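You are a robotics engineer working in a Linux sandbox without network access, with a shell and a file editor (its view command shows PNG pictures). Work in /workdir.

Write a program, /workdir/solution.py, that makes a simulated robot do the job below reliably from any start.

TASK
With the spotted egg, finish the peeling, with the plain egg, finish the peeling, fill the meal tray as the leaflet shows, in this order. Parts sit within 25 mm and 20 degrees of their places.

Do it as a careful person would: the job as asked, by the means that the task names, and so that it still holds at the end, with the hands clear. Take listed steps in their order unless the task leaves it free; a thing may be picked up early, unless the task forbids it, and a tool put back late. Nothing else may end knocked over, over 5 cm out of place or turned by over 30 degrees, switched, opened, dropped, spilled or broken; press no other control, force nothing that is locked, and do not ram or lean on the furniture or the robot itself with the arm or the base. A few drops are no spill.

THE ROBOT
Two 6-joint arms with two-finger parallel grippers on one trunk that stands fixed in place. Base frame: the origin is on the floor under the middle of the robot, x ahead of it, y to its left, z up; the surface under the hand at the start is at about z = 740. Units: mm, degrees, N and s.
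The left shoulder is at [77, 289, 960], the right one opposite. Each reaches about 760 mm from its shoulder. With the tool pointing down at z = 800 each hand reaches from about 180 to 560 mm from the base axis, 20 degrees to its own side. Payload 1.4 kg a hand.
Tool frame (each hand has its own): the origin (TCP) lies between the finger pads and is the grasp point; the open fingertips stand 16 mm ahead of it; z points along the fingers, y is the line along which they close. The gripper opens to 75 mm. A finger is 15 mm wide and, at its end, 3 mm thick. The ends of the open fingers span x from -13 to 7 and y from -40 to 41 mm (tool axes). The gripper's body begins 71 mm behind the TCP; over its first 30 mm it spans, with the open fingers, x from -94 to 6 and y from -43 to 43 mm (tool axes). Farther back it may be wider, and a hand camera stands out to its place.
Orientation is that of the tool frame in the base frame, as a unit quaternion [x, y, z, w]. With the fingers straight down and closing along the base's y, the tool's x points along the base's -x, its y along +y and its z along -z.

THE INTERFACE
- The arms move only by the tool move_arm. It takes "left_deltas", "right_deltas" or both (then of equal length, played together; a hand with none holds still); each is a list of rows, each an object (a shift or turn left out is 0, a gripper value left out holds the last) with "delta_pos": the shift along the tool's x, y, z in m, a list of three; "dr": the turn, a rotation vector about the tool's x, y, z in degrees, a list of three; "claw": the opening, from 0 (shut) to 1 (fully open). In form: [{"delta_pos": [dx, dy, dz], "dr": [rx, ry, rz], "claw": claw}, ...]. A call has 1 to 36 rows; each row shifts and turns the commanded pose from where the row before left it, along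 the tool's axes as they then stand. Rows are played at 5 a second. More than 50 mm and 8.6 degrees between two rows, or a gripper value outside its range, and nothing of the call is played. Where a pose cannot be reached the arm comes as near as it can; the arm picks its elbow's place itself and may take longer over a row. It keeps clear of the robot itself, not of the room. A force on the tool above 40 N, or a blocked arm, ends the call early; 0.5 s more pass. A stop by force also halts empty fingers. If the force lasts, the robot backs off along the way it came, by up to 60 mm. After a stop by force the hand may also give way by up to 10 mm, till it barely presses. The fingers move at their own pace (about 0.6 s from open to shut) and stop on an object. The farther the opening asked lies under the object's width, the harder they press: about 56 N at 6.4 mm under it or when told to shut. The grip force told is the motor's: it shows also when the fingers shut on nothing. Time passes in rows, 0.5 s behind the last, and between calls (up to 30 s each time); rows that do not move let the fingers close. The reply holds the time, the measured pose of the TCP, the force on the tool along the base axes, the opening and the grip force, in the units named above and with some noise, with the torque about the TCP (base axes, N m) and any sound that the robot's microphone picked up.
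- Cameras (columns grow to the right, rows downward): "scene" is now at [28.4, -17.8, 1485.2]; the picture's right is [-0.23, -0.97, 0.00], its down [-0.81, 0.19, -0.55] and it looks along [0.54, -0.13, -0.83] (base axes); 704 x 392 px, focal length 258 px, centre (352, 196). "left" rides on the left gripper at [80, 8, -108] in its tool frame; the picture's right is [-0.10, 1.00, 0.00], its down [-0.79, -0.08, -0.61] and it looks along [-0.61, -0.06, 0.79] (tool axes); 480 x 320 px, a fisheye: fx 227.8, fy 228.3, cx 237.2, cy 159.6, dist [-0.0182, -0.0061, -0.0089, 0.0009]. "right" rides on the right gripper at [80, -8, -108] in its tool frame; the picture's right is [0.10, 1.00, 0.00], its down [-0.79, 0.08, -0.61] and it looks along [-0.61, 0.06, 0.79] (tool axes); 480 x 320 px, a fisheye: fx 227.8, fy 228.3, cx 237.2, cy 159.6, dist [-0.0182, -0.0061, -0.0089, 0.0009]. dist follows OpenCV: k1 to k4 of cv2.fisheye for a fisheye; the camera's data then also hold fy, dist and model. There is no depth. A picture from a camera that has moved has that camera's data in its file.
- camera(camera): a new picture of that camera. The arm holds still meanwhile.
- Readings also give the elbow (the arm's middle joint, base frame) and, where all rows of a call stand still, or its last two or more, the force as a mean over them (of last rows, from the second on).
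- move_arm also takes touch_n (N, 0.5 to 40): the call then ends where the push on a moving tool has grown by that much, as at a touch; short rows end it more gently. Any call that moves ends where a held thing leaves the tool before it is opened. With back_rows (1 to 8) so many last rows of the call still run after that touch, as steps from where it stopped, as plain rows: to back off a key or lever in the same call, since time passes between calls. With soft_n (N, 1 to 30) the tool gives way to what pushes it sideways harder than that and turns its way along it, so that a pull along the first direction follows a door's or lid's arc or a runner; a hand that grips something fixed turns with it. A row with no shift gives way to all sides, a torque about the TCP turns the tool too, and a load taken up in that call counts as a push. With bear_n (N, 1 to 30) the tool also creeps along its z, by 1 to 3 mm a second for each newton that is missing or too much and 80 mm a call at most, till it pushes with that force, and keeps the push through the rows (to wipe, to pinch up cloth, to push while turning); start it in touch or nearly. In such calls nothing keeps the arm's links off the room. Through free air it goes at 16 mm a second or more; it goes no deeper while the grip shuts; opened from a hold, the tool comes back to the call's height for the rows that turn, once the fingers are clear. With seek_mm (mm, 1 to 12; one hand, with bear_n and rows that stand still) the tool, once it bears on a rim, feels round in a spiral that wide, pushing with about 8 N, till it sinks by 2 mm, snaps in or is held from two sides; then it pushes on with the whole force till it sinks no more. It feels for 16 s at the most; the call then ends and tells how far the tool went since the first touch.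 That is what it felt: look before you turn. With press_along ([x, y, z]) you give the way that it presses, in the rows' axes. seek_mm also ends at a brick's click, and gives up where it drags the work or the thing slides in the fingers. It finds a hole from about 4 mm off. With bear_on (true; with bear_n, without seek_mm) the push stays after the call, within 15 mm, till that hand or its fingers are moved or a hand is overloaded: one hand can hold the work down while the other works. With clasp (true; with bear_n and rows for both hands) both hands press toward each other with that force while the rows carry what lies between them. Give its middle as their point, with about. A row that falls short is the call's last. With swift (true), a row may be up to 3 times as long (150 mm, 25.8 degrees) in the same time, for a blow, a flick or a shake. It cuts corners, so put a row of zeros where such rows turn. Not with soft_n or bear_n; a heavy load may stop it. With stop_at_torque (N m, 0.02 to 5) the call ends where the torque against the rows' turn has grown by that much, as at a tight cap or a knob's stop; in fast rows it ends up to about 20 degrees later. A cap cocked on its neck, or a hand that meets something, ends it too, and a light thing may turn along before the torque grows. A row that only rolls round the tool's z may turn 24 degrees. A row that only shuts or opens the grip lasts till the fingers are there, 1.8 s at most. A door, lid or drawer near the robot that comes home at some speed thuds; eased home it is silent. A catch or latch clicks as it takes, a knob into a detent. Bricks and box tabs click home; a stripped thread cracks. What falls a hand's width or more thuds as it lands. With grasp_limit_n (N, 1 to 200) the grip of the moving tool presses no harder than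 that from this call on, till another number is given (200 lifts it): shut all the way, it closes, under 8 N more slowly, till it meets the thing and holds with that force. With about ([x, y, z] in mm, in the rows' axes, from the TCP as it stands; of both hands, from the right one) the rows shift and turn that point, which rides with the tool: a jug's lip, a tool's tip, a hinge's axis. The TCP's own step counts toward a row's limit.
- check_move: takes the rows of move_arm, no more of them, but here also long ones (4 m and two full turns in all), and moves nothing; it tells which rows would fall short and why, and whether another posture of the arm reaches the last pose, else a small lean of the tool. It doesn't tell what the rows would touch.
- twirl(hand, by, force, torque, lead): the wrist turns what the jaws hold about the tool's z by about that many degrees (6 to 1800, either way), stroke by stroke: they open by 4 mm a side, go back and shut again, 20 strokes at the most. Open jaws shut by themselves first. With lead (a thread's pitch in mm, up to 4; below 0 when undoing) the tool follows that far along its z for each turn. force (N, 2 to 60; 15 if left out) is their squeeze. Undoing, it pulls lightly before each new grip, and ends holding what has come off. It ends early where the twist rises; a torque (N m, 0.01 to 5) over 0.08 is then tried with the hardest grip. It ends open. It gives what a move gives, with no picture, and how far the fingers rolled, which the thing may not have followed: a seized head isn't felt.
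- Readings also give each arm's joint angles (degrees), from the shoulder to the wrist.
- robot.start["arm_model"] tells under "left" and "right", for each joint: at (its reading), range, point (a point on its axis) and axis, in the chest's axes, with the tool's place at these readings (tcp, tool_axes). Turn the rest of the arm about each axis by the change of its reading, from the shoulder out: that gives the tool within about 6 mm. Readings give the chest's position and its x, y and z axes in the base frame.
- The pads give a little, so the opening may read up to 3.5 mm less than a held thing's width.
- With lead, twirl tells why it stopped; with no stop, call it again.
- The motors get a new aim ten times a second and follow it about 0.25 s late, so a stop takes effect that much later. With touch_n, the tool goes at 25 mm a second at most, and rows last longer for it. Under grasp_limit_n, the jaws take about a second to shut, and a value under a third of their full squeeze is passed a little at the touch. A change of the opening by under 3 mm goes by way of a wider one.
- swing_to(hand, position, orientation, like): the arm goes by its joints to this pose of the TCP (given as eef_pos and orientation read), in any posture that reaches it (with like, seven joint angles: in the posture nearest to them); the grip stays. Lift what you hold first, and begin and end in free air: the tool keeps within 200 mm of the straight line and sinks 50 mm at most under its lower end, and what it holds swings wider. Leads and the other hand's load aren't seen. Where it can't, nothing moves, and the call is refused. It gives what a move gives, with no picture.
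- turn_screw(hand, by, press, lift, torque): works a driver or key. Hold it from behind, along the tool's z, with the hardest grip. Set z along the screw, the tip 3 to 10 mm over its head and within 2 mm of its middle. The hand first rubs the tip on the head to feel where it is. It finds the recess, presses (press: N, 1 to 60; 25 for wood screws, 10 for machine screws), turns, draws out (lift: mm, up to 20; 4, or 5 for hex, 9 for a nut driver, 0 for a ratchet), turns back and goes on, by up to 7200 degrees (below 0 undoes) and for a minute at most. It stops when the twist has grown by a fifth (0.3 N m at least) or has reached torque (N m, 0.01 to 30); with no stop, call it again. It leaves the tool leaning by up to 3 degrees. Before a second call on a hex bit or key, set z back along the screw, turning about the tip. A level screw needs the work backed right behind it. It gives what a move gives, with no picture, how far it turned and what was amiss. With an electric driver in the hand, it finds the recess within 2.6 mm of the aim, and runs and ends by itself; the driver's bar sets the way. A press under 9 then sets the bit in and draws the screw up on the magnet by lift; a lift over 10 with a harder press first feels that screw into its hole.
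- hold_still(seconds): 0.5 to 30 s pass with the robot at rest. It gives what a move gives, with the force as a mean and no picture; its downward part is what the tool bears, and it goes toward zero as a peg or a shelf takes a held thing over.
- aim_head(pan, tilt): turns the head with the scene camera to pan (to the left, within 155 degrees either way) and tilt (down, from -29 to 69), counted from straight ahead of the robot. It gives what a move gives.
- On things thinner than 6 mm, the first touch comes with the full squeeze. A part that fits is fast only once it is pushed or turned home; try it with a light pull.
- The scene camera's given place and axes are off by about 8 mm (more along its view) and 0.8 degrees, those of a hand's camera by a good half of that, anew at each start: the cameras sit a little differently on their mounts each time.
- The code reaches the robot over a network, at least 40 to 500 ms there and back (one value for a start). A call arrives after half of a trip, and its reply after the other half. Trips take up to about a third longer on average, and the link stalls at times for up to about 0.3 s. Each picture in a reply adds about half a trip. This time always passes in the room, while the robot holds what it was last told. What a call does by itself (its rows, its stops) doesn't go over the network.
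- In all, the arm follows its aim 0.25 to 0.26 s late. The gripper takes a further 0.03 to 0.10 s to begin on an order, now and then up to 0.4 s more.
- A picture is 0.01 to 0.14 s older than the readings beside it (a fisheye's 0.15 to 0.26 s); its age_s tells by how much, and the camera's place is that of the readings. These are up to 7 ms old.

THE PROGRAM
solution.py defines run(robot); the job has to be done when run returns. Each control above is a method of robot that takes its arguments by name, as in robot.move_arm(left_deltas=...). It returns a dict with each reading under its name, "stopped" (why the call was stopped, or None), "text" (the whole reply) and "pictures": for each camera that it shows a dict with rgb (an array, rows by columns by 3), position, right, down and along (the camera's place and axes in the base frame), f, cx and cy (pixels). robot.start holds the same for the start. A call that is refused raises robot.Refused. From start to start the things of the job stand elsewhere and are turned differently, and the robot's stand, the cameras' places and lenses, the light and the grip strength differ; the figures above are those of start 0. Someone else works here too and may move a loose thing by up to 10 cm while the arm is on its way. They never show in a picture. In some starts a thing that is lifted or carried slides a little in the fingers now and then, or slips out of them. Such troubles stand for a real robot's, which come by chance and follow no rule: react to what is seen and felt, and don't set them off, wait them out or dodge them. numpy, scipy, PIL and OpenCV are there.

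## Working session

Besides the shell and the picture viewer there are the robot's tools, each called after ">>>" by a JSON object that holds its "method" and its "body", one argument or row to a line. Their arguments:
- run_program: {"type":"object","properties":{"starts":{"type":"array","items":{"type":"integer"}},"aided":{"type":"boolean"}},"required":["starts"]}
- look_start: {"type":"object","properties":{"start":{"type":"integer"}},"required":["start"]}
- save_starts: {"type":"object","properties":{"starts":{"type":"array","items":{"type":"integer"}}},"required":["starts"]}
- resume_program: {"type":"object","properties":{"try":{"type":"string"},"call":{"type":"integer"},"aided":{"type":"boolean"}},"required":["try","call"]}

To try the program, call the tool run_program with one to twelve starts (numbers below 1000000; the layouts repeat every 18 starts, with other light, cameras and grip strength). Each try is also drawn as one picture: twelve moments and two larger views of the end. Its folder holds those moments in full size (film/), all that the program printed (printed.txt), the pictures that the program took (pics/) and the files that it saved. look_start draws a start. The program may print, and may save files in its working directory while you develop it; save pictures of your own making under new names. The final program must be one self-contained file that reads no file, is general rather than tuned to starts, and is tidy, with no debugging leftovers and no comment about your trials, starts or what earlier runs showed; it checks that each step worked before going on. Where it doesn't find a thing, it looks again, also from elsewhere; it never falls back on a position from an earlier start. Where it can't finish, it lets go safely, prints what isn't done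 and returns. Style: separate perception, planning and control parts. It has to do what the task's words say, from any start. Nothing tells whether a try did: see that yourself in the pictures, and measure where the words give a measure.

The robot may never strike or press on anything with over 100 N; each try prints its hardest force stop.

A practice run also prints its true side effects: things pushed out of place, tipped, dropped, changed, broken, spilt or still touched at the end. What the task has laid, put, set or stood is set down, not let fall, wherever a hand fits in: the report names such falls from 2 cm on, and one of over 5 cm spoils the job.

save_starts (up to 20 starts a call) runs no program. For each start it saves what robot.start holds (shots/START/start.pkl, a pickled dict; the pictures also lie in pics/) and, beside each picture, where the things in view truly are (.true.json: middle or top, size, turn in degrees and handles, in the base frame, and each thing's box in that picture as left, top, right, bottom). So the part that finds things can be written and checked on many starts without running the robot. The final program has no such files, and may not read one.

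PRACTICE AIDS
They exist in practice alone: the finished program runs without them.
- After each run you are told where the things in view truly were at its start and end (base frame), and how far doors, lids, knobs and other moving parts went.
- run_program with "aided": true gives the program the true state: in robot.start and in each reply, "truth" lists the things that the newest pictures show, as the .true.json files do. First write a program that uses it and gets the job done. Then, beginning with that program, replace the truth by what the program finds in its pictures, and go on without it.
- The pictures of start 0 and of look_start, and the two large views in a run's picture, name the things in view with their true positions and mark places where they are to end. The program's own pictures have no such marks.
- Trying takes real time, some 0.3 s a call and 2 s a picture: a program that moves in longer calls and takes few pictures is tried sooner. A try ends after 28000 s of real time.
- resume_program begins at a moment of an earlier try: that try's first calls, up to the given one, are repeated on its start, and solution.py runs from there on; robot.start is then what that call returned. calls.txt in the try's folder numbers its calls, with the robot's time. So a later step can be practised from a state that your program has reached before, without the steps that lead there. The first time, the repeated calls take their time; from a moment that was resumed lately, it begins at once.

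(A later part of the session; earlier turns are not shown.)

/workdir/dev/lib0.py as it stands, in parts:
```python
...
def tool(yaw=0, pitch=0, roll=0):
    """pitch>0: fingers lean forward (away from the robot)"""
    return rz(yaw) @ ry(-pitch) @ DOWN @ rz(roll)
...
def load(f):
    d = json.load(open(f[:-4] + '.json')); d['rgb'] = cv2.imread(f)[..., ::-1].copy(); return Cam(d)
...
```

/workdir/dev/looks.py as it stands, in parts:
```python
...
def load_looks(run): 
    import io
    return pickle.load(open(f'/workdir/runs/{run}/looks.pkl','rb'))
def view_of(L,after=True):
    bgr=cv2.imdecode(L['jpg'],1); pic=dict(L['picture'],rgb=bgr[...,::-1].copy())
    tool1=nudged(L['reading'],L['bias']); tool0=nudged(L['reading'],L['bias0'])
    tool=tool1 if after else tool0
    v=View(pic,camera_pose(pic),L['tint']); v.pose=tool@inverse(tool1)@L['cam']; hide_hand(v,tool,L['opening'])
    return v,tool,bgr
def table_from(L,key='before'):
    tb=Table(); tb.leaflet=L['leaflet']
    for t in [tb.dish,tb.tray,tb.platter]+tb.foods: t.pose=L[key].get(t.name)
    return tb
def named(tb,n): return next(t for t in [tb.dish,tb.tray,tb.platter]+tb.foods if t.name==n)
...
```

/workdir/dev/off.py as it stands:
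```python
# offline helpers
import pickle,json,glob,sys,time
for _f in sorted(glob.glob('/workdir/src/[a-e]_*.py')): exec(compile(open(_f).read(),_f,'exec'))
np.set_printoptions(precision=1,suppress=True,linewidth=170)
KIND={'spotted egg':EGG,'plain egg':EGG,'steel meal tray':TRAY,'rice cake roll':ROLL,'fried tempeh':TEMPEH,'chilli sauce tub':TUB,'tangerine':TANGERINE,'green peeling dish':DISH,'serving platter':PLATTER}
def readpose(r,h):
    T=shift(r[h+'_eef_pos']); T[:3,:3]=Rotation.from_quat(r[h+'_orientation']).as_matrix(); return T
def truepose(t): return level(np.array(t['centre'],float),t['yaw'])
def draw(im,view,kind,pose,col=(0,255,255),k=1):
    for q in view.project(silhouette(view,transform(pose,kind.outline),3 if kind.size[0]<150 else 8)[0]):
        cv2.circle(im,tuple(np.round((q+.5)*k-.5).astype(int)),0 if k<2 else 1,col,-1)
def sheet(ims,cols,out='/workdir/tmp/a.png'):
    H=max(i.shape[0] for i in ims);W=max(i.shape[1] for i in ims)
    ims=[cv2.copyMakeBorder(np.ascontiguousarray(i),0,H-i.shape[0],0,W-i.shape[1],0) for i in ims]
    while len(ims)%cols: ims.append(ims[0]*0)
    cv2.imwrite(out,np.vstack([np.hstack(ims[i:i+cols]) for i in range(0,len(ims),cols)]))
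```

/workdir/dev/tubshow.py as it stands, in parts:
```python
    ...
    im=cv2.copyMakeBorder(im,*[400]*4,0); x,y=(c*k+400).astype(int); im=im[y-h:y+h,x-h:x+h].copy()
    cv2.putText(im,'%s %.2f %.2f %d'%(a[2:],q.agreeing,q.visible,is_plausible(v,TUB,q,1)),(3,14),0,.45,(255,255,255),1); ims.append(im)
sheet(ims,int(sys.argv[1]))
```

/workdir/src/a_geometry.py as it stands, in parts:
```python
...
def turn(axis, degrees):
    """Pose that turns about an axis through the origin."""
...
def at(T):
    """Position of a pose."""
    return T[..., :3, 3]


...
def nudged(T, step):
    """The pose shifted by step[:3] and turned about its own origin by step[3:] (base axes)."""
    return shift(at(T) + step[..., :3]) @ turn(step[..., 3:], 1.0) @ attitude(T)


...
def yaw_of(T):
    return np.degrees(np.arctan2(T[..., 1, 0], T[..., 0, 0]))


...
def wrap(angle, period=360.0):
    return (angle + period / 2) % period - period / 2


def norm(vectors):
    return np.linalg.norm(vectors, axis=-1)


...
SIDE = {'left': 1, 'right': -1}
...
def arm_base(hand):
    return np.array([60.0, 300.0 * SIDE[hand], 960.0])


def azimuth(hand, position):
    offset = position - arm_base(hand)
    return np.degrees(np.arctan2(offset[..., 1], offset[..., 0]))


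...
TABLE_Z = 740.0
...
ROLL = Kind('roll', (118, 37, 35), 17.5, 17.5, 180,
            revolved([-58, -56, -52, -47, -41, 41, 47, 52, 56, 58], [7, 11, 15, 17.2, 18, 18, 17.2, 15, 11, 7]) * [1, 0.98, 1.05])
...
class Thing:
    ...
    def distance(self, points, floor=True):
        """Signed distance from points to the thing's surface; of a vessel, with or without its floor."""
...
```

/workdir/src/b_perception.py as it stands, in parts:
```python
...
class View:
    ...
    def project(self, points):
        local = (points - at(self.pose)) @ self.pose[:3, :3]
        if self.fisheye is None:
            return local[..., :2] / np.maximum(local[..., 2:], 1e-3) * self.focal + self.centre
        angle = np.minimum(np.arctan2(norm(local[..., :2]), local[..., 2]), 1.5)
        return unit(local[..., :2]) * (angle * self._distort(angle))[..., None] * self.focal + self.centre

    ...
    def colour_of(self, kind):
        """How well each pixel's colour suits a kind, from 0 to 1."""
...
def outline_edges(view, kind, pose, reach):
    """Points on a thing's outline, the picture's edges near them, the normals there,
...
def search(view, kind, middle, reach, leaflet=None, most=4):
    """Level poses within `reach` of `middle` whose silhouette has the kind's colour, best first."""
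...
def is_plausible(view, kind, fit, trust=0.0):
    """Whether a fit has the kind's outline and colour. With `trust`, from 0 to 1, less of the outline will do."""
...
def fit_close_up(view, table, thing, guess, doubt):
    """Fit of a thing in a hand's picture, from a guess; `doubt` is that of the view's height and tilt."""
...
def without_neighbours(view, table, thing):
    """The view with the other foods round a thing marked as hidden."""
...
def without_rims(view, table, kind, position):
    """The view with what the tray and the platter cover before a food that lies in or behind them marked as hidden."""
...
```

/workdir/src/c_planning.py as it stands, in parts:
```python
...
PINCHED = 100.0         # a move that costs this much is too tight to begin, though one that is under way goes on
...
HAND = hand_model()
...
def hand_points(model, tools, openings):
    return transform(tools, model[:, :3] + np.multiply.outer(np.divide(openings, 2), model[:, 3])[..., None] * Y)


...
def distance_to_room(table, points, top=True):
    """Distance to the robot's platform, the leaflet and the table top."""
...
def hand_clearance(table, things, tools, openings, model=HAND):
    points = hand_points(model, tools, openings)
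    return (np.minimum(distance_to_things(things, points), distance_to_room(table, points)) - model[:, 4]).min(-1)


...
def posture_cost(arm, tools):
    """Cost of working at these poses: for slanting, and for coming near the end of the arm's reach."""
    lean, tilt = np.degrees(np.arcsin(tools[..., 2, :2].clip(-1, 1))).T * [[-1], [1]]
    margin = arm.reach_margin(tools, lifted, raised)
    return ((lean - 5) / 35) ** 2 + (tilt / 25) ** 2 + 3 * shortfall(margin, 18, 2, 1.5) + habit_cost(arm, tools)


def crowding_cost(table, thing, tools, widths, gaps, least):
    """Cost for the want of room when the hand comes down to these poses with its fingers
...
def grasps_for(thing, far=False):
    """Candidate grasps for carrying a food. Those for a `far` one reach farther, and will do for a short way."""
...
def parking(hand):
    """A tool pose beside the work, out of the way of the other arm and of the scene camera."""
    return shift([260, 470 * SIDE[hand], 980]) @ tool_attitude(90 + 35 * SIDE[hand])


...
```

>>> {"method": "run_program", "body": {
  "starts": [35,53],
  "aided": true
}}

```text
start 35: the program ran to its end; ended at 440 s after 170 calls; force stops 0; side effects: none; picture: runs/031_start35/film.png
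truly, at the start (base frame, mm): spotted egg middle [540.0, 270.0, 765.0], turned -16.0 degrees; plain egg middle [535.0, 188.0, 765.0], turned 9.0 degrees; steel meal tray middle [538.0, -50.0, 753.0], turned -94.0 degrees; rice cake roll middle [514.0, -480.0, 758.0], turned -177.0 degrees; rice cake roll middle [708.0, -41.0, 758.0], turned 82.0 degrees; fried tempeh middle [567.0, -274.0, 753.0], turned -171.0 degrees; chilli sauce tub middle [300.0, -237.0, 754.0], turned -7.0 degrees; tangerine middle [457.0, -305.0, 767.0], turned -90.0 degrees; green peeling dish middle [540.0, 230.0, 755.0], turned -90.0 degrees; serving platter middle [565.0, -325.0, 747.0], turned -90.0 degrees
truly, at the end (base frame, mm): spotted egg middle [540.0, 270.0, 765.0], turned -16.0 degrees; plain egg middle [535.0, 188.0, 765.0], turned 9.0 degrees; steel meal tray middle [538.0, -50.0, 753.0], turned -94.0 degrees; rice cake roll middle [521.0, 5.0, 762.0], turned -92.0 degrees; rice cake roll middle [667.0, -136.0, 758.0], turned 81.0 degrees; fried tempeh middle [567.0, -274.0, 753.0], turned -171.0 degrees; chilli sauce tub middle [300.0, -237.0, 754.0], turned -7.0 degrees; tangerine middle [457.0, -305.0, 767.0], turned -90.0 degrees; serving platter middle [565.0, -325.0, 747.0], turned -90.0 degrees; green peeling dish middle [540.0, 230.0, 755.0], turned -90.0 degrees
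Setback: the second roll is not where it was expected
Setback: the second roll leaves no way to go on
Setback: the left arm stopped: out of reach
Setback: the second roll is not where it was expected
Setback: the left arm stopped: out of reach
Setback: the second roll is not where it was expected
Setback: no way to get at the second roll
Setback: the second roll leaves no way to go on
Not done: the spotted egg is not peeled; the plain egg is not peeled; the spotted egg is not in its place; the plain egg is not in its place; the second roll is not in its place; the tempeh is not in its place; the tub is not in its place; the tangerine is not in its place.

start 53: the program ran to its end; ended at 226 s after 88 calls; force stops 0; side effects: none; picture: runs/031_start53/film.png
truly, at the start (base frame, mm): spotted egg middle [540.0, 270.0, 765.0], turned -16.0 degrees; plain egg middle [535.0, 188.0, 765.0], turned 9.0 degrees; steel meal tray middle [538.0, -50.0, 753.0], turned -94.0 degrees; rice cake roll middle [514.0, -480.0, 758.0], turned -177.0 degrees; rice cake roll middle [708.0, -41.0, 758.0], turned 82.0 degrees; fried tempeh middle [567.0, -274.0, 753.0], turned -171.0 degrees; chilli sauce tub middle [300.0, -237.0, 754.0], turned -7.0 degrees; tangerine middle [457.0, -305.0, 767.0], turned -90.0 degrees; green peeling dish middle [540.0, 230.0, 755.0], turned -90.0 degrees; serving platter middle [565.0, -325.0, 747.0], turned -90.0 degrees
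truly, at the end (base frame, mm): spotted egg middle [540.0, 270.0, 765.0], turned -16.0 degrees; plain egg middle [535.0, 188.0, 765.0], turned 9.0 degrees; steel meal tray middle [538.0, -50.0, 753.0], turned -94.0 degrees; rice cake roll middle [518.0, 6.0, 762.0], turned -90.0 degrees; rice cake roll middle [660.0, -155.0, 758.0], turned 83.0 degrees; fried tempeh middle [567.0, -274.0, 753.0], turned -171.0 degrees; chilli sauce tub middle [300.0, -237.0, 754.0], turned -7.0 degrees; tangerine middle [457.0, -305.0, 767.0], turned -90.0 degrees; serving platter middle [565.0, -325.0, 747.0], turned -90.0 degrees; green peeling dish middle [540.0, 230.0, 755.0], turned -90.0 degrees
Setback: the second roll leaves no way to go on
Setback: the second roll leaves no way to go on
Setback: the second roll leaves no way to go on
Not done: the spotted egg is not peeled; the plain egg is not peeled; the spotted egg is not in its place; the plain egg is not in its place; the second roll is not in its place; the tempeh is not in its place; the tub is not in its place; the tangerine is not in its place.
```

```bash
cd /workdir && sed -n '/SERVED first/,$p' runs/031_start53/trace.txt | cut -c1-200 | head -60; echo; sed -n '/SERVED first/,$p' runs/031_start35/trace.txt | grep -v "plan cpu.* None\|relay" | cut -c1-200 | head -70; sed -n 293,356p src/c_planning.py
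```

```text
 33 t59 SERVED first roll [  -0.8    0.3 -177. ]
 33 t59 plan cpu0.2 None
 33 t59 plan cpu5.8 4.4 r[700, -28, 767](r695 c56 l11 t-10) -> r[478, -2, 770](r513 c53 l11 t-9) gap9
 33 t59 relay cpu6.9 600
 33 t59 plan cpu0.1 None
 33 t59 plan cpu0.0 None
 36 t72 look#5 r[620, -57, 851](r610 c0 l39 t0) bias [ 8.3  2.3 -2.7] by [0.9 0.4 0.9] tray(6,-9,0;3) seco(10,1,-0;2) cpu1.4
 36 t72 plan cpu0.2 None
 36 t72 plan cpu5.8 4.4 r[717, -44, 767](r705 c63 l17 t0) -> r[476, -7, 770](r508 c53 l16 t0) gap9
 36 t72 relay cpu6.9 600
 36 t72 plan cpu0.1 None
 36 t72 plan cpu1.1 5.1 r[726, -54, 783](r709 c99 l0 t-52) -> r[702, -98, 783](r672 c102 l0 t-52) gap0
 39 t89 look#6 r[725, -52, 843](r709 c99 l0 t-52) bias [13.1  2.4 -2.7] by [ 0.6 -0.   0. ] seco(15,-3,-0;2) cpu0.6
 42 t92 look#7 r[718, -74, 833](r695 c99 l0 t-51) bias [14.2  2.3 -2.8] by [ 1.3 -0.   0. ] seco(12,-3,-0;2) cpu0.2
 47 t103 drew [ -8.4 -37.1   0. ] [ 5.1 -0.1  1.5] [ -2.6 -30.1   0.2]
 49 t104 look#8 r[713, -106, 827](r681 c103 l-1 t-55) bias [15.5  2.3 -2.8] by [ 0.8 -0.   0. ] seco(11,-2,-0;3) cpu0.7
 49 t104 DRAWN second roll True [ 683.  -130.6  757.5] 83.74765999844485
 49 t104 plan cpu0.3 None
 49 t104 plan cpu5.6 4.4 r[683, -127, 767](r647 c-111 l16 t0) -> r[476, -7, 770](r508 c53 l17 t0) gap9
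 49 t104 relay cpu6.6 600
 49 t104 plan cpu0.2 None
 49 t104 plan cpu1.4 None
 49 t104 plan cpu1.0 10.1 r[699, -123, 781](r662 c99 l0 t-52) -> r[692, -148, 781](r650 c101 l0 t-52) gap0
 52 t117 look#9 r[699, -121, 833](r663 c100 l0 t-52) bias [15.7  2.2 -2.9] by [ 0.8 -0.  -0. ] seco(10,-2,-0;3) cpu0.2
 57 t127 drew [ -6.6 -25.1   0. ] [5.8 0.  1.9] [  1.5 -17.5   2.2]
 59 t128 look#10 r[698, -143, 830](r656 c102 l0 t-56) bias [16.7  2.2 -2.9] by [ 0.5  0.  -0. ] seco(10,-1,-0;2) cpu0.2
 59 t128 DRAWN second roll True [ 677.1 -148.   757.5] 83.90484166585574
 59 t128 plan cpu0.3 None
 59 t128 plan cpu5.5 4.4 r[678, -144, 767](r636 c-110 l16 t0) -> r[476, -7, 770](r508 c53 l16 t0) gap9
 59 t128 relay cpu6.5 600
 59 t128 plan cpu0.3 None
 59 t128 plan cpu1.7 None
 59 t128 plan cpu0.8 None
 59 t128 DRAWN second roll False [ 677.1 -148.   757.5] 83.90484166585574
 59 t128 SETBACK the second roll leaves no way to go on
 62 t143 let go 10.0
 62 t143 plan cpu0.0 None
 65 t150 look#11 r[592, -166, 846](r548 c0 l39 t0) bias [ 8.8  2.1 -3.1] by [0.2 0.5 0.3] tray(-3,-7,0;3) plat(11,-4,0;3) seco(-1,-0,-0;1) cpu1.9
 65 t150 plan cpu0.4 None
 65 t150 plan cpu5.7 4.4 r[665, -151, 767](r623 c68 l16 t0) -> r[468, -6, 770](r502 c52 l17 t0) gap9
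 65 t150 relay cpu6.7 600
 65 t150 plan cpu0.3 None
 65 t150 plan cpu1.8 None
 65 t150 plan cpu0.8 None
 65 t150 DRAWN second roll False [ 665.6 -147.4  757.5] 82.53850885052051
 65 t150 SETBACK the second roll leaves no way to go on
 68 t166 let go 85.3
 68 t166 plan cpu0.0 None
 71 t170 look#12 r[587, -111, 852](r560 c-45 l39 t0) bias [ 7.7  2.6 -4.1] by [ 1.2 -0.  -0. ] seco(4,-1,-0;1) cpu0.3
 71 t170 plan cpu0.4 None
 71 t170 plan cpu6.0 4.4 r[670, -152, 767](r627 c69 l17 t0) -> r[468, -6, 770](r502 c52 l17 t0) gap9
 71 t170 relay cpu7.1 600
 71 t170 plan cpu0.3 None
 71 t170 plan cpu1.8 None
 71 t170 plan cpu0.9 13.0 r[688, -143, 778](r647 c-89 l0 t47) -> r[684, -158, 778](r640 c-88 l0 t47) gap0
 74 t187 look#13 r[688, -142, 833](r647 c-89 l0 t47) bias [14.4  1.9 -3.3] by [0.9 0.  0. ] seco(6,-1,-0;2) cpu0.7
 79 t197 drew [ -8.8 -12.1   0. ] [ 3.5 -0.3 -3.3] [-3.6 -7.2 -3.1]
 81 t198 look#14 r[687, -153, 823](r643 c-90 l-1 t52) bias [15.5  2.  -3.2] by [ 0.5 -0.   0. ] seco(5,-0,-0;3) cpu0.4
 81 t198 DRAWN second roll True [ 665.4 -155.2  757.5] 85.53352245551271
 81 t198 plan cpu0.3 None

 33 t64 SERVED first roll [   2.2   -1.5 -178.8]
 33 t64 plan cpu5.1 4.4 r[687, -61, 763](r670 c57 l17 t0) -> r[479, -15, 766](r507 c55 l17 t0) gap9
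 36 t77 look#5 r[608, -77, 847](r591 c0 l38 t0) bias [ 8.   2.4 -2.4] by [0.8 0.5 0.9] tray(4,-9,0;3) firs(-0,-12,-1;3) MISSING second roll cpu1.7
 36 t77 SETBACK the second roll is not where it was expected
 39 t83 let go 85.0
 43 t96 look#6 l[615, -2, 858](r631 c0 l39 t0) bias [ 5.6 -0.   0. ] by [ 5.6 -0.   0. ] seco(-29,32,-0;-4) cpu3.0
 43 t96 plan cpu4.8 4.3 l[679, -6, 763](r690 c-75 l11 t0) -> l[474, -1, 767](r511 c-54 l11 t0) gap9
 43 t96 DRAWN second roll False [678.8  -8.7 757.5] 78.46055179539707
 43 t96 SETBACK the second roll leaves no way to go on
 46 t113 let go 85.0
 49 t116 look#7 l[620, 54, 855](r611 c-22 l45 t1) bias [14.9 -2.5 -4.8] by [ 9.9 -2.5 -4.8] tray(9,2,0;0) firs(8,1,-1;-0) MISSING second roll cpu3.2
 52 t127 survey cpu0.9 seco(-18,-4,-0;-4) leaflet [732.9   6.4  -0.7]
 55 t135 look#8 r[625, -106, 852](r597 c22 l39 t0) bias [ 7.9  1.6 -2.3] by [ 0.4 -0.2 -0.2] tray(2,-7,0;4) MISSING second roll cpu1.6
 58 t144 survey cpu0.9 leaflet [732.9   6.4  -0.7]
 60 t148 survey cpu0.8 leaflet [732.9   6.4  -0.7]
 62 t150 survey cpu0.8 leaflet [732.9   6.4  -0.7]
 63 t154    >> ['left hand out of reach, approached as far as the arm can: row 8 (row 8: joint 4 at its end (1 is at the shoulder); short by 23.0 mm and 3.0 degrees)']
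 63 t154 SETBACK the left arm stopped: out of reach
 66 t158 let go 85.0
 66 t158 plan cpu5.3 4.4 r[678, -12, 763](r681 c53 l17 t0) -> r[472, -6, 766](r506 c53 l16 t0) gap9
 70 t175 look#9 r[593, -18, 850](r603 c-22 l39 t0) bias [ 7.   3.2 -2.8] by [-1.   0.4  0.2] tray(7,-7,0;3) MISSING second roll cpu1.2
 70 t175 SETBACK the second roll is not where it was expected
 73 t180 let go 85.0
 77 t193 look#10 l[595, 82, 866](r577 c-23 l39 t0) bias [12.7 -2.3 -4.7] by [-0.4  0.1  0.1] tray(6,1,0;0) firs(5,-0,-1;-0) MISSING second roll cpu1.7
 80 t202 survey cpu1.0 seco(-18,-4,-0;-4) leaflet [732.9   6.4  -0.7]
 83 t211 look#11 r[626, -107, 852](r597 c22 l39 t0) bias [ 8.   1.6 -2.3] by [ 0.9 -0.3 -0.1] tray(2,-7,0;3) MISSING second roll cpu1.4
 86 t220 survey cpu1.0 leaflet [732.9   6.4  -0.7]
 88 t223 survey cpu1.0 leaflet [732.9   6.4  -0.7]
 90 t226 survey cpu1.0 leaflet [732.9   6.4  -0.7]
 91 t230    >> ['left hand out of reach, approached as far as the arm can: row 8 (row 8: joint 4 at its end (1 is at the shoulder); short by 22.0 mm and 3.0 degrees)']
 91 t230 SETBACK the left arm stopped: out of reach
 94 t234 let go 85.0
 94 t234 plan cpu5.4 4.4 r[678, -12, 763](r681 c53 l17 t0) -> r[472, -6, 766](r505 c53 l17 t0) gap9
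 97 t245 look#12 l[594, 83, 869](r576 c-23 l39 t0) bias [12.9 -2.6 -4.8] by [ 0.3 -0.3 -0.1] tray(6,1,0;0) firs(6,-1,-1;-0) MISSING second roll cpu1.5
 97 t245 SETBACK the second roll is not where it was expected
100 t251 let go 85.0
104 t264 look#13 r[618, -74, 852](r601 c22 l39 t0) bias [ 7.4  1.6 -2.2] by [-0.6 -0.1 -0. ] tray(4,-7,0;4) seco(6,6,-0;2) cpu1.2
104 t264 plan cpu4.7 4.4 r[714, -38, 763](r704 c62 l17 t0) -> r[474, -5, 766](r508 c54 l16 t0) gap9
104 t264 plan cpu1.3 5.3 r[722, -49, 783](r707 c99 l0 t-52) -> r[699, -93, 783](r671 c102 l0 t-52) gap0
107 t279 look#14 r[722, -49, 847](r708 c99 l0 t-52) bias [16.   2.6 -2.3] by [ 4.5 -0.   0. ] seco(12,1,-0;2) cpu0.2
111 t290 drew [-23.9 -43.9   0. ] [5.  0.2 2.9] [-16.4 -35.9   2.7]
113 t291 look#15 r[711, -92, 830](r683 c104 l-1 t-55) bias [17.3  2.6 -2.3] by [ 1.1  0.  -0. ] seco(10,1,-0;3) cpu0.8
113 t291 DRAWN second roll True [698.1 -75.7 757.5] 83.04588356493112
113 t291 plan cpu4.9 4.4 r[699, -72, 763](r678 c-116 l16 t0) -> r[474, -5, 766](r508 c54 l16 t0) gap9
113 t291 plan cpu1.2 5.3 r[711, -87, 781](r684 c99 l0 t-52) -> r[702, -137, 781](r662 c103 l0 t-52) gap0
116 t304 look#16 r[714, -89, 843](r686 c99 l0 t-52) bias [17.   2.6 -2.4] by [-0. -0. -0.] seco(9,2,-0;3) cpu0.2
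121 t316 drew [ -9.2 -49.1   0. ] [4.7 0.8 4.4] [ -2.2 -37.9   3.9]
123 t317 look#17 r[707, -125, 833](r670 c105 l-1 t-56) bias [17.4  2.4 -2.4] by [ 0.2  0.  -0. ] seco(9,2,-0;3) cpu0.8
123 t317 DRAWN second roll True [ 690.5 -113.   757.5] 83.08423551278261
123 t317 plan cpu4.8 4.4 r[690, -117, 763](r656 c66 l17 t0) -> r[474, -5, 766](r508 c54 l16 t0) gap9
123 t317 plan cpu1.0 7.7 r[706, -105, 781](r674 c99 l0 t-52) -> r[697, -142, 781](r656 c102 l0 t-52) gap0
126 t330 look#18 r[707, -106, 839](r675 c100 l0 t-52) bias [15.4  2.5 -2.5] by [-1.6 -0.   0. ] seco(10,-0,-0;3) cpu0.2
131 t341 drew [ -6.1 -25.3   0. ] [ 4.7 -0.5  2.3] [  0.  -16.2   3. ]
133 t342 look#19 r[706, -125, 831](r668 c101 l0 t-56) bias [16.3  2.5 -2.4] by [ 0.5  0.  -0. ] seco(11,-0,-0;2) cpu0.2
133 t342 DRAWN second roll True [ 687.8 -131.1  757.5] 83.10586208165518
133 t342 plan cpu5.1 4.4 r[687, -135, 763](r648 c68 l17 t0) -> r[474, -5, 766](r508 c54 l16 t0) gap9
133 t342 plan cpu1.0 8.6 r[704, -124, 781](r667 c99 l0 t-52) -> r[695, -136, 781](r655 c100 l0 t-52) gap0
136 t354 look#20 r[703, -126, 833](r666 c99 l0 t-51) bias [15.8  2.4 -2.5] by [-0.  0. -0.] seco(9,1,-0;2) cpu0.2
143 t367 drew [ -8.6 -12.3   0. ] [4.5 0.1 2.9] [-2.  -4.7  3. ]
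145 t368 look#21 r[697, -127, 829](r660 c101 l-1 t-55) bias [16.3  2.5 -2.5] by [ 0.2 -0.  -0. ] seco(11,-1,-0;3) cpu0.2
145 t368 DRAWN second roll True [ 680.9 -133.6  757.5] 83.76927604298606
145 t368 plan cpu4.9 4.4 r[681, -130, 763](r644 c-111 l17 t0) -> r[474, -5, 766](r508 c54 l16 t0) gap9
145 t368 plan cpu1.0 10.1 r[697, -126, 781](r659 c99 l0 t-52) -> r[693, -141, 781](r652 c100 l0 t-52) gap0
148 t380 look#22 r[694, -129, 829](r656 c99 l0 t-51) bias [16.6  2.4 -2.6] by [ 0.8 -0.  -0. ] seco(10,0,-0;3) cpu0.2
154 t392 drew [ -3.9 -14.5   0. ] [5.2 1.  3.5] [ 3.2 -2.1  3.6]
156 t393 look#23 r[695, -128, 827](r657 c101 l0 t-55) bias [16.7  2.5 -2.5] by [-0.4 -0.  -0. ] seco(11,1,-0;3) cpu0.2
156 t393 DRAWN second roll True [ 677.5 -135.5  757.5] 84.31751310814528
156 t393 plan cpu5.0 4.4 r[678, -132, 763](r640 c-110 l17 t0) -> r[474, -5, 766](r508 c54 l16 t0) gap9
156 t393 plan cpu1.0 11.1 r[693, -128, 781](r656 c99 l0 t-52) -> r[689, -143, 781](r648 c100 l0 t-52) gap0
160 t407 look#24 r[692, -130, 832](r654 c99 l0 t-51) bias [15.9  2.4 -2.6] by [-0.3  0.   0. ] seco(9,1,-0;4) cpu0.2
    return openings[room >= min(1.5, room[0] - 0.3)].max()


@dataclass
class Move:
    """A way for one arm to grip a thing and to lay it down."""
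    arm: object
    grasp: Grasps
    place: np.ndarray       # the tool's pose when the thing is down
    cost: float


def best_place(table, arm, thing, grasps, places, bound=np.inf):
    """The cheapest move with one of these grasps to one of these places, if it costs less than `bound`."""
    move = None
    for some in np.array_split(np.argsort(grasps.cost), 1 + len(grasps.cost) * len(places.cost) // 30000):
        grasp, place = combinations(some, np.arange(len(places.cost)))
        holds = inverse(thing.pose) @ grasps.tool
        cost = grasps.cost[grasp] + places.cost[place]
        worthwhile = (cost < bound) & (dot(places.pose[place, 2, :3], holds[grasp, :3, 2]) < -0.45)
        grasp, place, cost = grasp[worthwhile], place[worthwhile], cost[worthwhile]
        tools = places.pose[place] @ holds[grasp]
        cost = cost + posture_cost(arm, tools)
        for batch in np.array_split(np.argsort(cost), 1 + len(cost) // 300):
            batch = batch[cost[batch] < bound]
            if not len(batch):
                break
            total = cost[batch] + crowding_cost(table, thing, tools[batch], grasps.width[grasp[batch]], places.play, -1.0)
            if total.min() < bound:
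                best = batch[total.argmin()]
                move, bound = Move(arm, grasps[grasp[best]], tools[best], total.min()), total.min() - 0.2
    return move


def plan_move(table, arm, thing, grasps, places, bound=np.inf):
    """The cheapest move of a thing from where it lies to one of the places, or None."""
    move = None
    for least, some in feasible_grasps(table, arm, thing, grasps):
        if not len(places.cost) or least + places.cost.min() >= bound:
            break
        move = best_place(table, arm, thing, some, places, bound) or move
        bound = bound if move is None else move.cost - 0.3
    return move


def cheapest(arms, plan):
    """The cheapest of the moves that plan(arm, bound) gives, or None."""
    best = None
    for arm in arms:
        best = plan(arm, PINCHED if best is None else best.cost) or best
    return best


def free_places(table, thing, positions, yaws, cost_of, most=120):
    """The cheapest level poses among these at which a food can lie by itself outside the tray, and their costs."""
    positions = np.array([table.at_rest(thing.kind, position) for position in positions.reshape(-1, 3)
                          if not table.tray.covers(position) and (thing.kind is EGG or not table.dish.covers(position))])
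    which, yaw = combinations(np.arange(len(positions)), yaws)
    poses = level(positions[which], yaw)
    around = distance_to_room(table, transform(poses, ring_round(thing.kind, 8)), top=False).min(-1)
    on_bare_table = at(poses)[:, 2] < TABLE_Z + thing.kind.half[2] + 1
    cost = 3 * shortfall(np.minimum(side_room(table, thing, poses), around), 35, 4) + 3 * thing.peeled * on_bare_table
    poses, cost = poses[np.isfinite(cost)], cost[np.isfinite(cost)]
    cost = cost + cost_of(poses)
```

```bash
cd /workdir && cat > dev/state.py <<'EOF'
exec(open('/workdir/dev/looks.py').read())
class BiasedArm:
    def __init__(s,h,bias=np.zeros(6)): s.hand=h; s.shunned=[]; s.b=bias; s.pose=parking(h)
    def reach_margin(s,T,*c):
        T=nudged(T,-s.b); return np.min([reach_margin(s.hand,P) for P in (T,*(f(T) for f in c))],0)
def state(run,i):
    Ls=load_looks(run); L=Ls[i]; tb=table_from(L,'after'); b={}
    for M in Ls[:i+1]: b[M['hand']]=M['bias']
    return tb,[BiasedArm(h,b.get(h,np.zeros(6))) for h in SIDE]
def ang(h,T):
    z,x,y=Rotation.from_matrix((T@turn(Y,180))[:3,:3]).as_euler('ZXY',degrees=True)
    return '%s(r%d c%d l%d t%d)'%(np.round(at(T)).astype(int).tolist(),norm((at(T)-arm_base(h))[:2]),wrap(z-azimuth(h,at(T))),-y,x)
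EOF
cat > tmp/t4.py <<'EOF'
exec(open('/workdir/dev/state.py').read())
for run,i in (('031_start35',13),('031_start35',15),('031_start53',5),('031_start53',11)):
    tb,arms=state(run,i); r=named(tb,'second roll'); arm=arms[1]
    print(run,i,at(r.pose),yaw_of(r.pose),'tray',at(tb.tray.pose),yaw_of(tb.tray.pose),'leaf',at(tb.leaflet),yaw_of(tb.leaflet),arm.b)
    g=grasps_for(r,True); pc=posture_cost(arm,g.tool); g=g[pc<PINCHED]; pc=pc[pc<PINCHED]
    op=g.width+2*g.gap; P=hand_points(HAND,g.tool,op)
    rt=(tb.tray.distance(P)-HAND[:,4]).min(-1); rl=(distance_to_room(tb,P,False)-HAND[:,4]).min(-1); rf=(P[...,2]-TABLE_Z-HAND[:,4]).min(-1); own=hand_clearance(tb,[r],g.tool,op)
    cc=crowding_cost(tb,r,g.tool,g.width,g.gap,1.0)
    for k in np.argsort(-np.minimum(rt,rl))[:5]: print('   ',ang('right',g.tool[k]),'post %.1f own %.1f tray %.1f leaf %.1f floor %.1f crowd %.1f'%(pc[k],own[k],rt[k],rl[k],rf[k],cc[k]))
    print('  feasible',np.sum((cc+pc<PINCHED)&(own>0)))
EOF
python tmp/t4.py; sed -n '/^def arm_base/,/^class Kind/p' src/a_geometry.py | head -90; python dev/looks.py 031_start35 3 0.95 - 5 6 7 8 9 10 11 13 14
```

```text
031_start35 13 [714.2 -34.8 757.5] 84.16822689034504 tray [542.3 -56.7 753. ] -90.45740814602114 leaf [743.9   6.2 740. ] -0.6818181818181808 [ 0.   0.   7.4  1.6 -2.2  0. ]
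    [703, -64, 773](r684 c74 l18 t-41) post 6.2 own 1.5 tray 2.6 leaf 17.1 floor 1.5 crowd 3.4
    [702, -74, 773](r680 c74 l18 t-41) post 5.1 own 1.5 tray 2.4 leaf 17.9 floor 1.5 crowd 3.4
    [703, -66, 771](r684 c64 l33 t-37) post 5.8 own 1.5 tray 2.2 leaf 14.5 floor 1.5 crowd 3.4
    [702, -76, 771](r680 c64 l33 t-37) post 4.9 own 1.5 tray 2.2 leaf 15.3 floor 1.5 crowd 3.4
    [702, -75, 771](r680 c64 l27 t-37) post 6.3 own 1.5 tray 1.9 leaf 15.5 floor 1.5 crowd 3.4
  feasible 13
031_start35 15 [698.1 -75.7 757.5] 83.04588356493112 tray [542.3 -56.7 753. ] -90.45740814602114 leaf [750.2   6.2 740. ] -0.6818181818181808 [ 0.   0.  17.3  2.6 -2.3  0. ]
    [688, -87, 771](r662 c-105 l3 t36) post 4.3 own 1.5 tray 1.7 leaf 34.3 floor 1.5 crowd 594.0
    [689, -75, 771](r668 c-106 l3 t36) post 5.7 own 1.5 tray 1.7 leaf 33.2 floor 1.5 crowd 3.4
    [688, -86, 771](r663 c-105 l8 t36) post 5.6 own 1.5 tray 1.3 leaf 34.2 floor 1.5 crowd 444.4
    [688, -87, 770](r662 c-115 l-2 t36) post 5.3 own 1.5 tray 1.2 leaf 34.2 floor 1.5 crowd 744.3
    [685, -100, 772](r656 c55 l13 t-41) post 6.4 own 1.5 tray 0.8 leaf 39.4 floor 1.5 crowd inf
  feasible 1
031_start53 5 [717.7 -39.8 757.5] 84.46314784053295 tray [543.9 -58.9 753. ] -91.0171475910412 leaf [747.1  29.1 740. ] 1.5000000000000002 [ 0.   0.   8.3  2.3 -2.7  0. ]
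    [705, -79, 773](r682 c75 l18 t-41) post 6.0 own 1.5 tray 2.6 leaf 20.7 floor 1.5 crowd 3.4
    [706, -81, 771](r682 c65 l33 t-37) post 6.0 own 1.5 tray 2.2 leaf 18.2 floor 1.5 crowd 3.4
    [706, -70, 771](r685 c54 l33 t-36) post 6.7 own 1.5 tray 2.1 leaf 18.4 floor 1.5 crowd 3.4
    [705, -69, 772](r685 c54 l33 t-42) post 4.6 own 1.5 tray 1.9 leaf 21.2 floor 1.5 crowd 3.4
    [707, -38, 773](r697 c-107 l8 t47) post 7.8 own 1.5 tray 1.8 leaf 21.1 floor 1.5 crowd 3.4
  feasible 13
031_start53 11 [ 665.6 -147.4  757.5] 82.53850885052051 tray [535.3 -57.3 753. ] -91.18303397036492 leaf [747.1  29.1 740. ] 1.5000000000000002 [ 0.   0.   8.8  2.1 -3.1  0. ]
    [661, -147, 766](r620 c-111 l-6 t28) post 3.4 own -0.5 tray -5.1 leaf 56.8 floor -0.5 crowd inf
    [654, -151, 773](r612 c58 l27 t-46) post 5.2 own 1.1 tray -5.1 leaf 71.0 floor 1.5 crowd inf
    [663, -152, 761](r621 c68 l35 t-28) post 3.3 own -6.0 tray -5.1 leaf 51.7 floor -6.0 crowd inf
    [661, -145, 771](r620 c78 l38 t-37) post 4.2 own 1.5 tray -5.3 leaf 60.6 floor 1.5 crowd inf
    [665, -131, 764](r628 c66 l41 t-20) post 4.8 own -0.1 tray -5.3 leaf 49.3 floor -0.1 crowd inf
  feasible 0
def arm_base(hand):
    return np.array([60.0, 300.0 * SIDE[hand], 960.0])


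def azimuth(hand, position):
    offset = position - arm_base(hand)
    return np.degrees(np.arctan2(offset[..., 1], offset[..., 0]))


def joints(hand, T):
    """Joint angles for a tool pose, and the length that the stretched arm would have to spare."""
    wrist = transform(T, WRIST_IN_TOOL[None])[..., 0, :] - arm_base(hand)
    swing = np.arctan2(wrist[..., 1], wrist[..., 0])
    out = np.stack([np.cos(swing), np.sin(swing), 0 * swing], -1)
    x, z = T[..., :3, 0], T[..., :3, 2]
    pitch = np.arctan2(dot(z, out), -z[..., 2])
    r = dot(wrist, out) - WRIST_LINK * np.sin(pitch) - SHOULDER_OFFSET
    h = wrist[..., 2] + WRIST_LINK * np.cos(pitch)
    d = np.hypot(r, h)

    def corner(a, b, opposite):
        return np.degrees(np.arccos(np.clip((a * a + b * b - opposite ** 2) / (2 * a * b), -1, 1)))

    shoulder = np.degrees(np.arctan2(r, h)) - corner(UPPER_ARM, d, FOREARM)
    elbow = 180 - corner(UPPER_ARM, FOREARM, d) + FOREARM_KINK
    sideways = np.arcsin(np.clip(dot(z, np.cross(Z, out)), -1, 1))
    unrolled = -np.cos(pitch)[..., None] * out - np.sin(pitch)[..., None] * Z
    roll = np.arctan2(dot(x, np.cross(z, unrolled)), dot(x, unrolled))
    q = np.stack([np.degrees(swing), shoulder, elbow, 180 - np.degrees(pitch) - shoulder - elbow,
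                  np.degrees(sideways), np.degrees(roll)], -1)
    return q, UPPER_ARM + FOREARM - d


def joint_slopes(hand, T):
    """How a tool's height and its tilt about x and y (rows) change with the arm's height and
    with each joint after the first (columns)."""
    swing, shoulder, elbow, pitch = np.radians(np.moveaxis(joints(hand, T)[0][..., :4, None], -2, 0))
    out = np.cos(swing) * X + np.sin(swing) * Y
    side, bend = np.cross(Z, out), shoulder + elbow + pitch
    wrist = transform(T, WRIST_IN_TOOL[None])[..., 0, :]
    pivot = arm_base(hand) + SHOULDER_OFFSET * out
    points = [pivot, pivot + UPPER_ARM * np.sin(shoulder) * out, wrist - WRIST_LINK * np.sin(bend) * out, wrist, wrist]
    axes = [side, side, side, np.cos(bend) * out - np.sin(bend) * Z, T[..., :3, 2]]
    slopes = [np.concatenate([np.radians(np.cross(axis, at(T) - point)[..., 2:]), axis[..., :2]], -1)
              for axis, point in zip(axes, points)]
    return np.stack([np.broadcast_to(X, out.shape), *slopes], -1)


def reach_margin(hand, T):
    """How far a tool pose lies inside the arm's reach: the least of mm and degrees to spare."""
    q, spare = joints(hand, T)
    return np.minimum(spare, np.minimum(q - JOINT_LIMITS[:, 0], JOINT_LIMITS[:, 1] - q).min(-1))


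# ---------------------------------------------------------------- the things

TABLE_Z = 740.0


def rounded_rectangle(length, width, radius, z):
    angle = np.radians(np.repeat([0, 90, 180, 270], 7) + np.tile(np.linspace(0, 90, 7), 4))
    corners = np.repeat([[1, 1], [-1, 1], [-1, -1], [1, -1]], 7, 0) * [length / 2 - radius, width / 2 - radius]
    return np.c_[corners + radius * np.c_[np.cos(angle), np.sin(angle)], np.full(len(angle), z)]


def revolved(xs, radii):
    """Points on a body that is round about its x axis."""
    angle = np.radians(np.arange(0, 360, 12))
    return np.vstack([np.c_[np.full(len(angle), x), r * np.cos(angle), r * np.sin(angle)]
                      for x, r in zip(xs, radii)])


def ovoid(size, taper=0.0):
    angle = np.radians(np.linspace(4, 176, 21))
    return revolved(np.cos(angle), np.sin(angle) * (1 - taper * np.cos(angle))) * np.array(size) / 2


@dataclass(frozen=True, eq=False)
class Kind:
```

View /workdir/tmp/a.png

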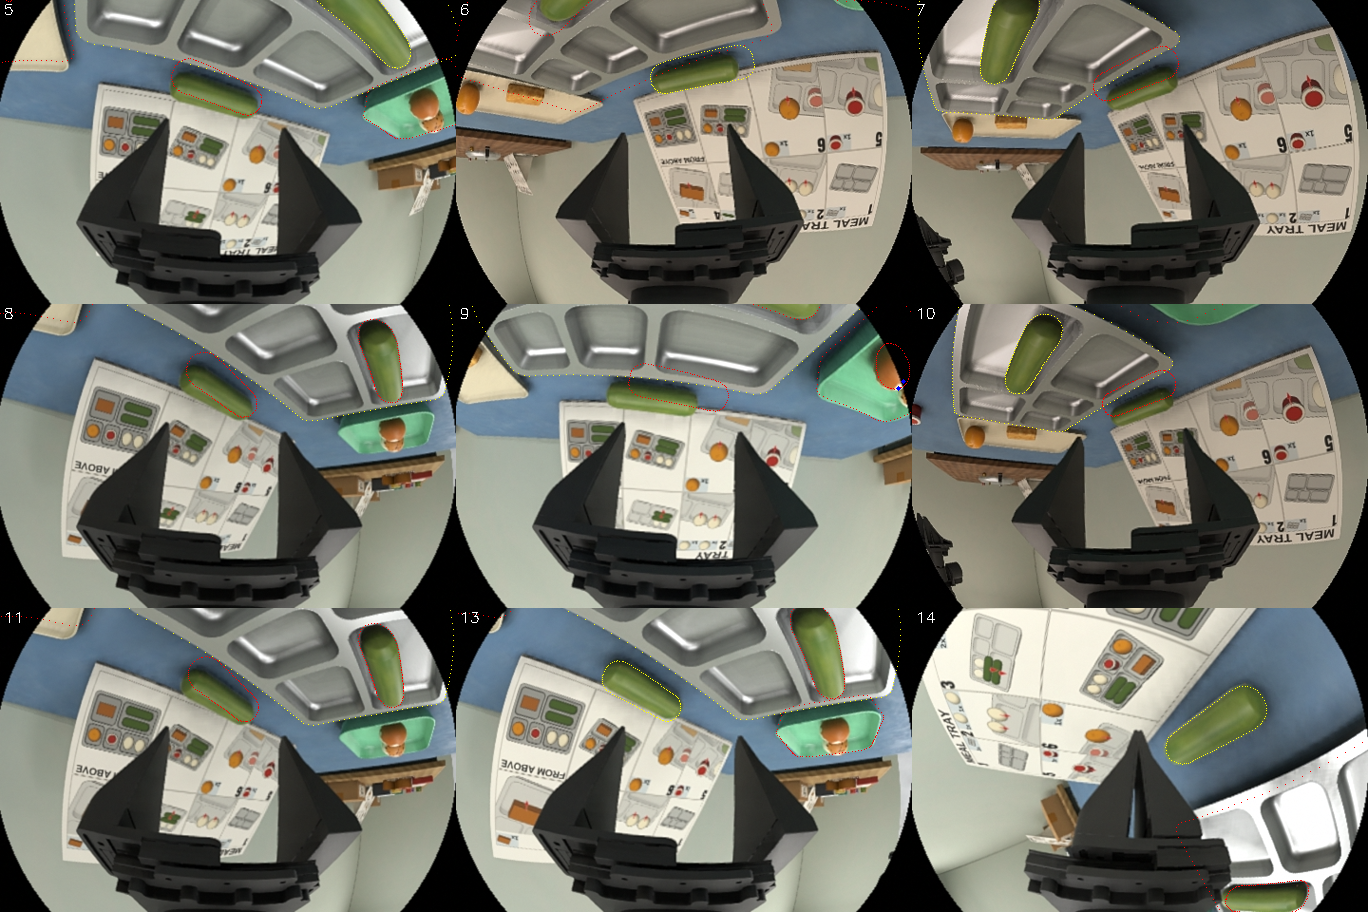

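```bash
cd /workdir && cat > tmp/t5.py <<'EOF'
exec(open('/workdir/dev/looks.py').read())
Ls=load_looks('031_start35'); ims=[]
for i in (5,6,7,8,9,11):
    L=Ls[i]; v,tool,bgr=view_of(L); tb=table_from(L,'after'); t=named(tb,'second roll'); t.pose=L['before'][t.name]
    v=without_neighbours(v,tb,t); print(i,at(t.pose),at(tb.leaflet))
    for lf in (tb.leaflet,None):
      for s,p in search(v,ROLL,at(t.pose),130,lf,2):
        c=without_rims(v,tb,ROLL,at(p)); f=fit_close_up(c,tb,t,p,(1,1)); print('   ',lf is None,'%.2f'%s,at(p),yaw_of(p),at(f.pose),'%.2f %.2f'%(f.agreeing,f.visible),is_plausible(c,ROLL,f))
    ims.append(np.repeat((v.colour_of(ROLL)*255*(.3+.7*v.seen)).astype(np.uint8)[...,None],3,2))
sheet(ims,3)
EOF
python tmp/t5.py
```

```text
5 [689.9 -45.3 757.5] [732.9   6.4 740. ]
    False 0.75 [714.9 -37.8 757.5] 80.0 [715.  -39.1 757.6] 0.60 1.00 False
    False 0.30 [737.4 -52.8 757.5] 40.0 [740.8 -53.4 757.4] 0.22 1.00 False
    True 0.77 [709.9 -40.3 757.5] 80.0 [714.9 -39.1 757.7] 0.60 1.00 False
6 [689.9 -45.3 757.5] [732.9   6.4 740. ]
    False 0.25 [684.9 -22.8 757.5] 89.99999999999999 [675.2 -25.8 757.4] 0.66 0.55 True
    False 0.06 [729.9  -7.8 757.5] 160.0 [731.5  -6.8 757.4] 0.17 1.00 False
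    True 0.25 [684.9 -22.8 757.5] 89.99999999999999 [675.2 -25.8 757.4] 0.66 0.55 True
7 [678.8  -8.7 757.5] [732.9   6.4 740. ]
    False 0.71 [716.3 -41.2 757.5] 89.99999999999999 [722.1 -44.4 757.8] 0.61 1.00 False
    False 0.31 [ 741.3 -101.2  757.5] 140.0 [ 748.3 -110.9  757.5] 0.21 1.00 False
    True 0.84 [718.8 -41.2 757.5] 80.0 [722.1 -44.6 757.7] 0.62 1.00 False
    True 0.10 [696.3 -28.7 757.5] 100.0 [714.2 -37.  757.2] 0.55 1.00 False
8 [689.8 -45.4 757.5] [732.9   6.4 740. ]
    False 0.83 [709.8 -35.4 757.5] 80.0 [711.8 -34.5 757.4] 0.60 1.00 False
    False 0.32 [734.8 -35.4 757.5] 130.0 [736.4 -31.2 757.4] 0.18 1.00 False
    True 0.79 [709.8 -35.4 757.5] 80.0 [711.8 -34.5 757.4] 0.60 1.00 False
9 [678.8  -8.7 757.5] [732.9   6.4 740. ]
    False 0.68 [716.3 -38.7 757.5] 80.0 [719.3 -39.2 757.5] 0.61 1.00 False
    False 0.27 [741.3 -81.2 757.5] 160.0 [755.9 -88.  757.6] 0.27 0.75 False
    True 0.79 [713.8 -38.7 757.5] 80.0 [719.2 -39.2 757.5] 0.61 1.00 False
    True 0.11 [688.8 -41.2 757.5] 59.99999999999999 [712.3 -38.2 757.4] 0.63 0.84 True
11 [689.8 -45.3 757.5] [732.9   6.4 740. ]
    False 0.83 [709.8 -35.3 757.5] 80.0 [711.8 -34.8 757.4] 0.60 1.00 False
    False 0.32 [734.8 -35.3 757.5] 130.0 [736.7 -31.3 757.4] 0.21 1.00 False
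    True 0.80 [709.8 -35.3 757.5] 80.0 [711.8 -34.8 757.4] 0.60 1.00 False
```

View /workdir/tmp/a.png

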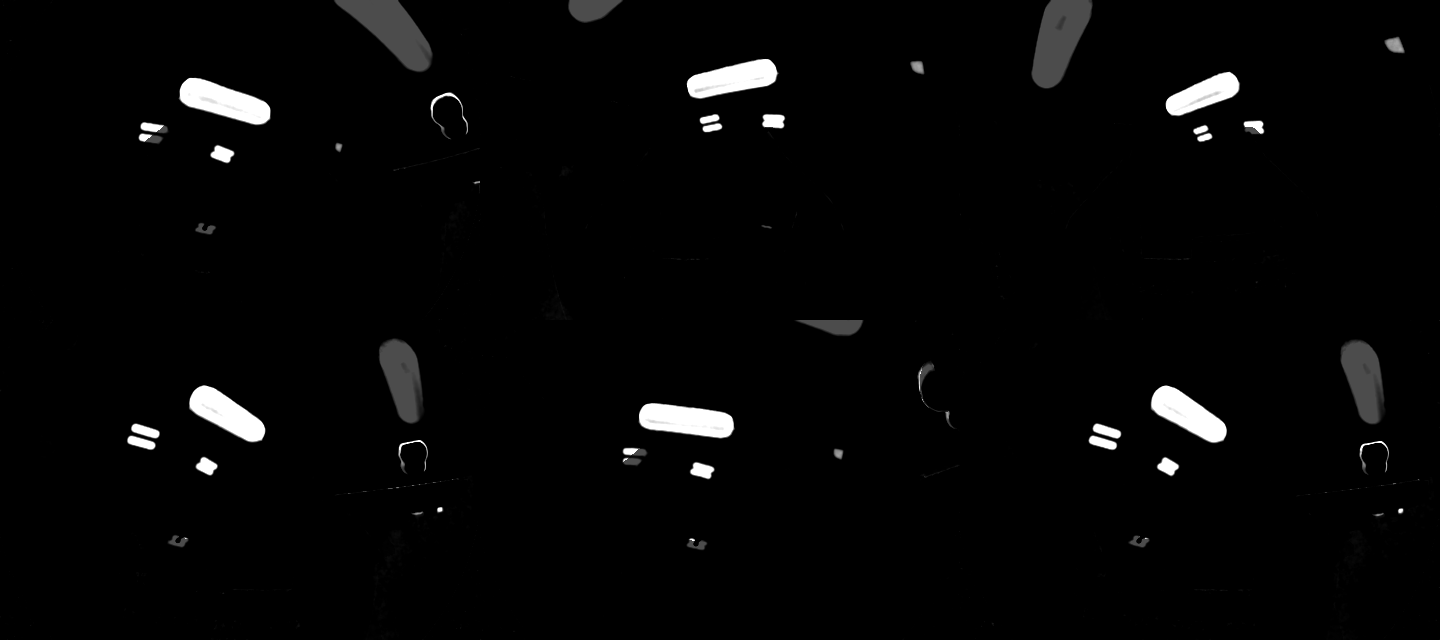

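```bash
cd /workdir && cat > tmp/t6.py <<'EOF'
exec(open('/workdir/dev/looks.py').read())
ims=[]
for run,i in (('031_start35',5),('031_start35',8),('031_start35',14),('031_start53',5),('029_start26',48),('029_start26',50)):
    L=load_looks(run)[i]; v,tool,bgr=view_of(L); tb=table_from(L,'after'); t=named(tb,'second roll')
    s,p=search(v,ROLL,at(t.pose),130,None,1)[0]; q=fit_close_up(v,tb,t,p,(4,1)); k=4
    im=cv2.resize(bgr,None,fx=k,fy=k,interpolation=cv2.INTER_CUBIC)
    P,E,N,F,V=outline_edges(v,ROLL,q.pose,5)
    for p,e,f in zip(v.project(P),E,F):
        cv2.circle(im,tuple(np.round((p+.5)*k-.5).astype(int)),1,(0,255,255),-1)
        if f: cv2.circle(im,tuple(np.round((e+.5)*k-.5).astype(int)),1,(0,0,255),-1)
    c=v.project(at(q.pose)); h=58*k
    im=cv2.copyMakeBorder(im,*[400]*4,0); x,y=(c*k+400).astype(int); im=im[y-h:y+h,x-h:x+h].copy()
    cv2.putText(im,'%.2f %s'%(q.agreeing,at(q.pose)),(3,14),0,.45,(255,255,255),1); ims.append(im)
sheet(ims,3)
EOF
python tmp/t6.py; grep -h -A12 '"rice cake roll"' shots/17/*scene*.true.json shots/17/pics/*scene*.true.json 2>/dev/null| head -20; python - <<'EOF'
import json,glob
for f in glob.glob('/workdir/shots/17/**/*scene*.true.json',recursive=True):
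    d=json.load(open(f)); 
    for t in (d if isinstance(d,list) else d.get('things',[])):
        if 'roll' in t['name']: print(t)
EOF
```

```text
{"time_s": 0.0, "things": [{"name": "spotted egg", "centre": [540.0, 270.0, 765.0], "size": [57.0, 44.0, 45.0], "yaw": -16.0, "tilt": 26, "foot_top_z": [733.0, 798.0], "box": [236, 182, 243, 199]}, {"name": "plain egg", "centre": [535.0, 188.0, 765.0], "size": [57.0, 44.0, 45.0], "yaw": 9.0, "tilt": 26, "foot_top_z": [733.0, 798.0], "box": [256, 181, 272, 199]}, {"name": "steel meal tray", "centre": [538.0, -50.0, 753.0], "size": [280.0, 216.0, 26.0], "yaw": -94.0, "tilt": 0, "foot_top_z": [740.0, 766.0], "box": [297, 149, 400, 215]}, {"name": "rice cake roll", "centre": [514.0, -480.0, 758.0], "size": [118.0, 37.0, 35.0], "yaw": -177.0, "tilt": 0, "foot_top_z": [740.0, 775.0], "box": [484, 168, 507, 191]}, {"name": "rice cake roll", "centre": [708.0, -41.0, 758.0], "size": [118.0, 37.0, 35.0], "yaw": 82.0, "tilt": 0, "foot_top_z": [740.0, 775.0], "box": [320, 132, 357, 144]}, {"name": "fried tempeh", "centre": [567.0, -274.0, 753.0], "size": [68.0, 44.0, 19.0], "yaw": -171.0, "tilt": 0, "foot_top_z": [744.0, 763.0], "box": [422, 156, 432, 176]}, {"name": "chilli sauce tub", "centre": [300.0, -237.0, 754.0], "size": [48.0, 48.0, 29.0], "yaw": -7.0, "tilt": 0, "foot_top_z": [740.0, 769.0], "box": [422, 241, 442, 260]}, {"name": "tangerine", "centre": [457.0, -305.0, 767.0], "size": [52.0, 52.0, 46.0], "yaw": -90.0, "tilt": 4, "foot_top_z": [742.0, 792.0], "box": [434, 185, 451, 204]}, {"name": "green peeling dish", "centre": [540.0, 230.0, 755.0], "size": [210.0, 180.0, 30.0], "yaw": -90.0, "tilt": 0, "foot_top_z": [740.0, 770.0], "box": [208, 161, 286, 221]}, {"name": "serving platter", "centre": [565.0, -325.0, 747.0], "size":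 [200.0, 300.0, 14.0], "yaw": -90.0, "tilt": 0, "foot_top_z": [740.0, 754.0], "box": [422, 148, 485, 212]}]}
{'name': 'rice cake roll', 'centre': [514.0, -480.0, 758.0], 'size': [118.0, 37.0, 35.0], 'yaw': -177.0, 'tilt': 0, 'foot_top_z': [740.0, 775.0], 'box': [484, 168, 507, 191]}
{'name': 'rice cake roll', 'centre': [708.0, -41.0, 758.0], 'size': [118.0, 37.0, 35.0], 'yaw': 82.0, 'tilt': 0, 'foot_top_z': [740.0, 775.0], 'box': [320, 132, 357, 144]}
```

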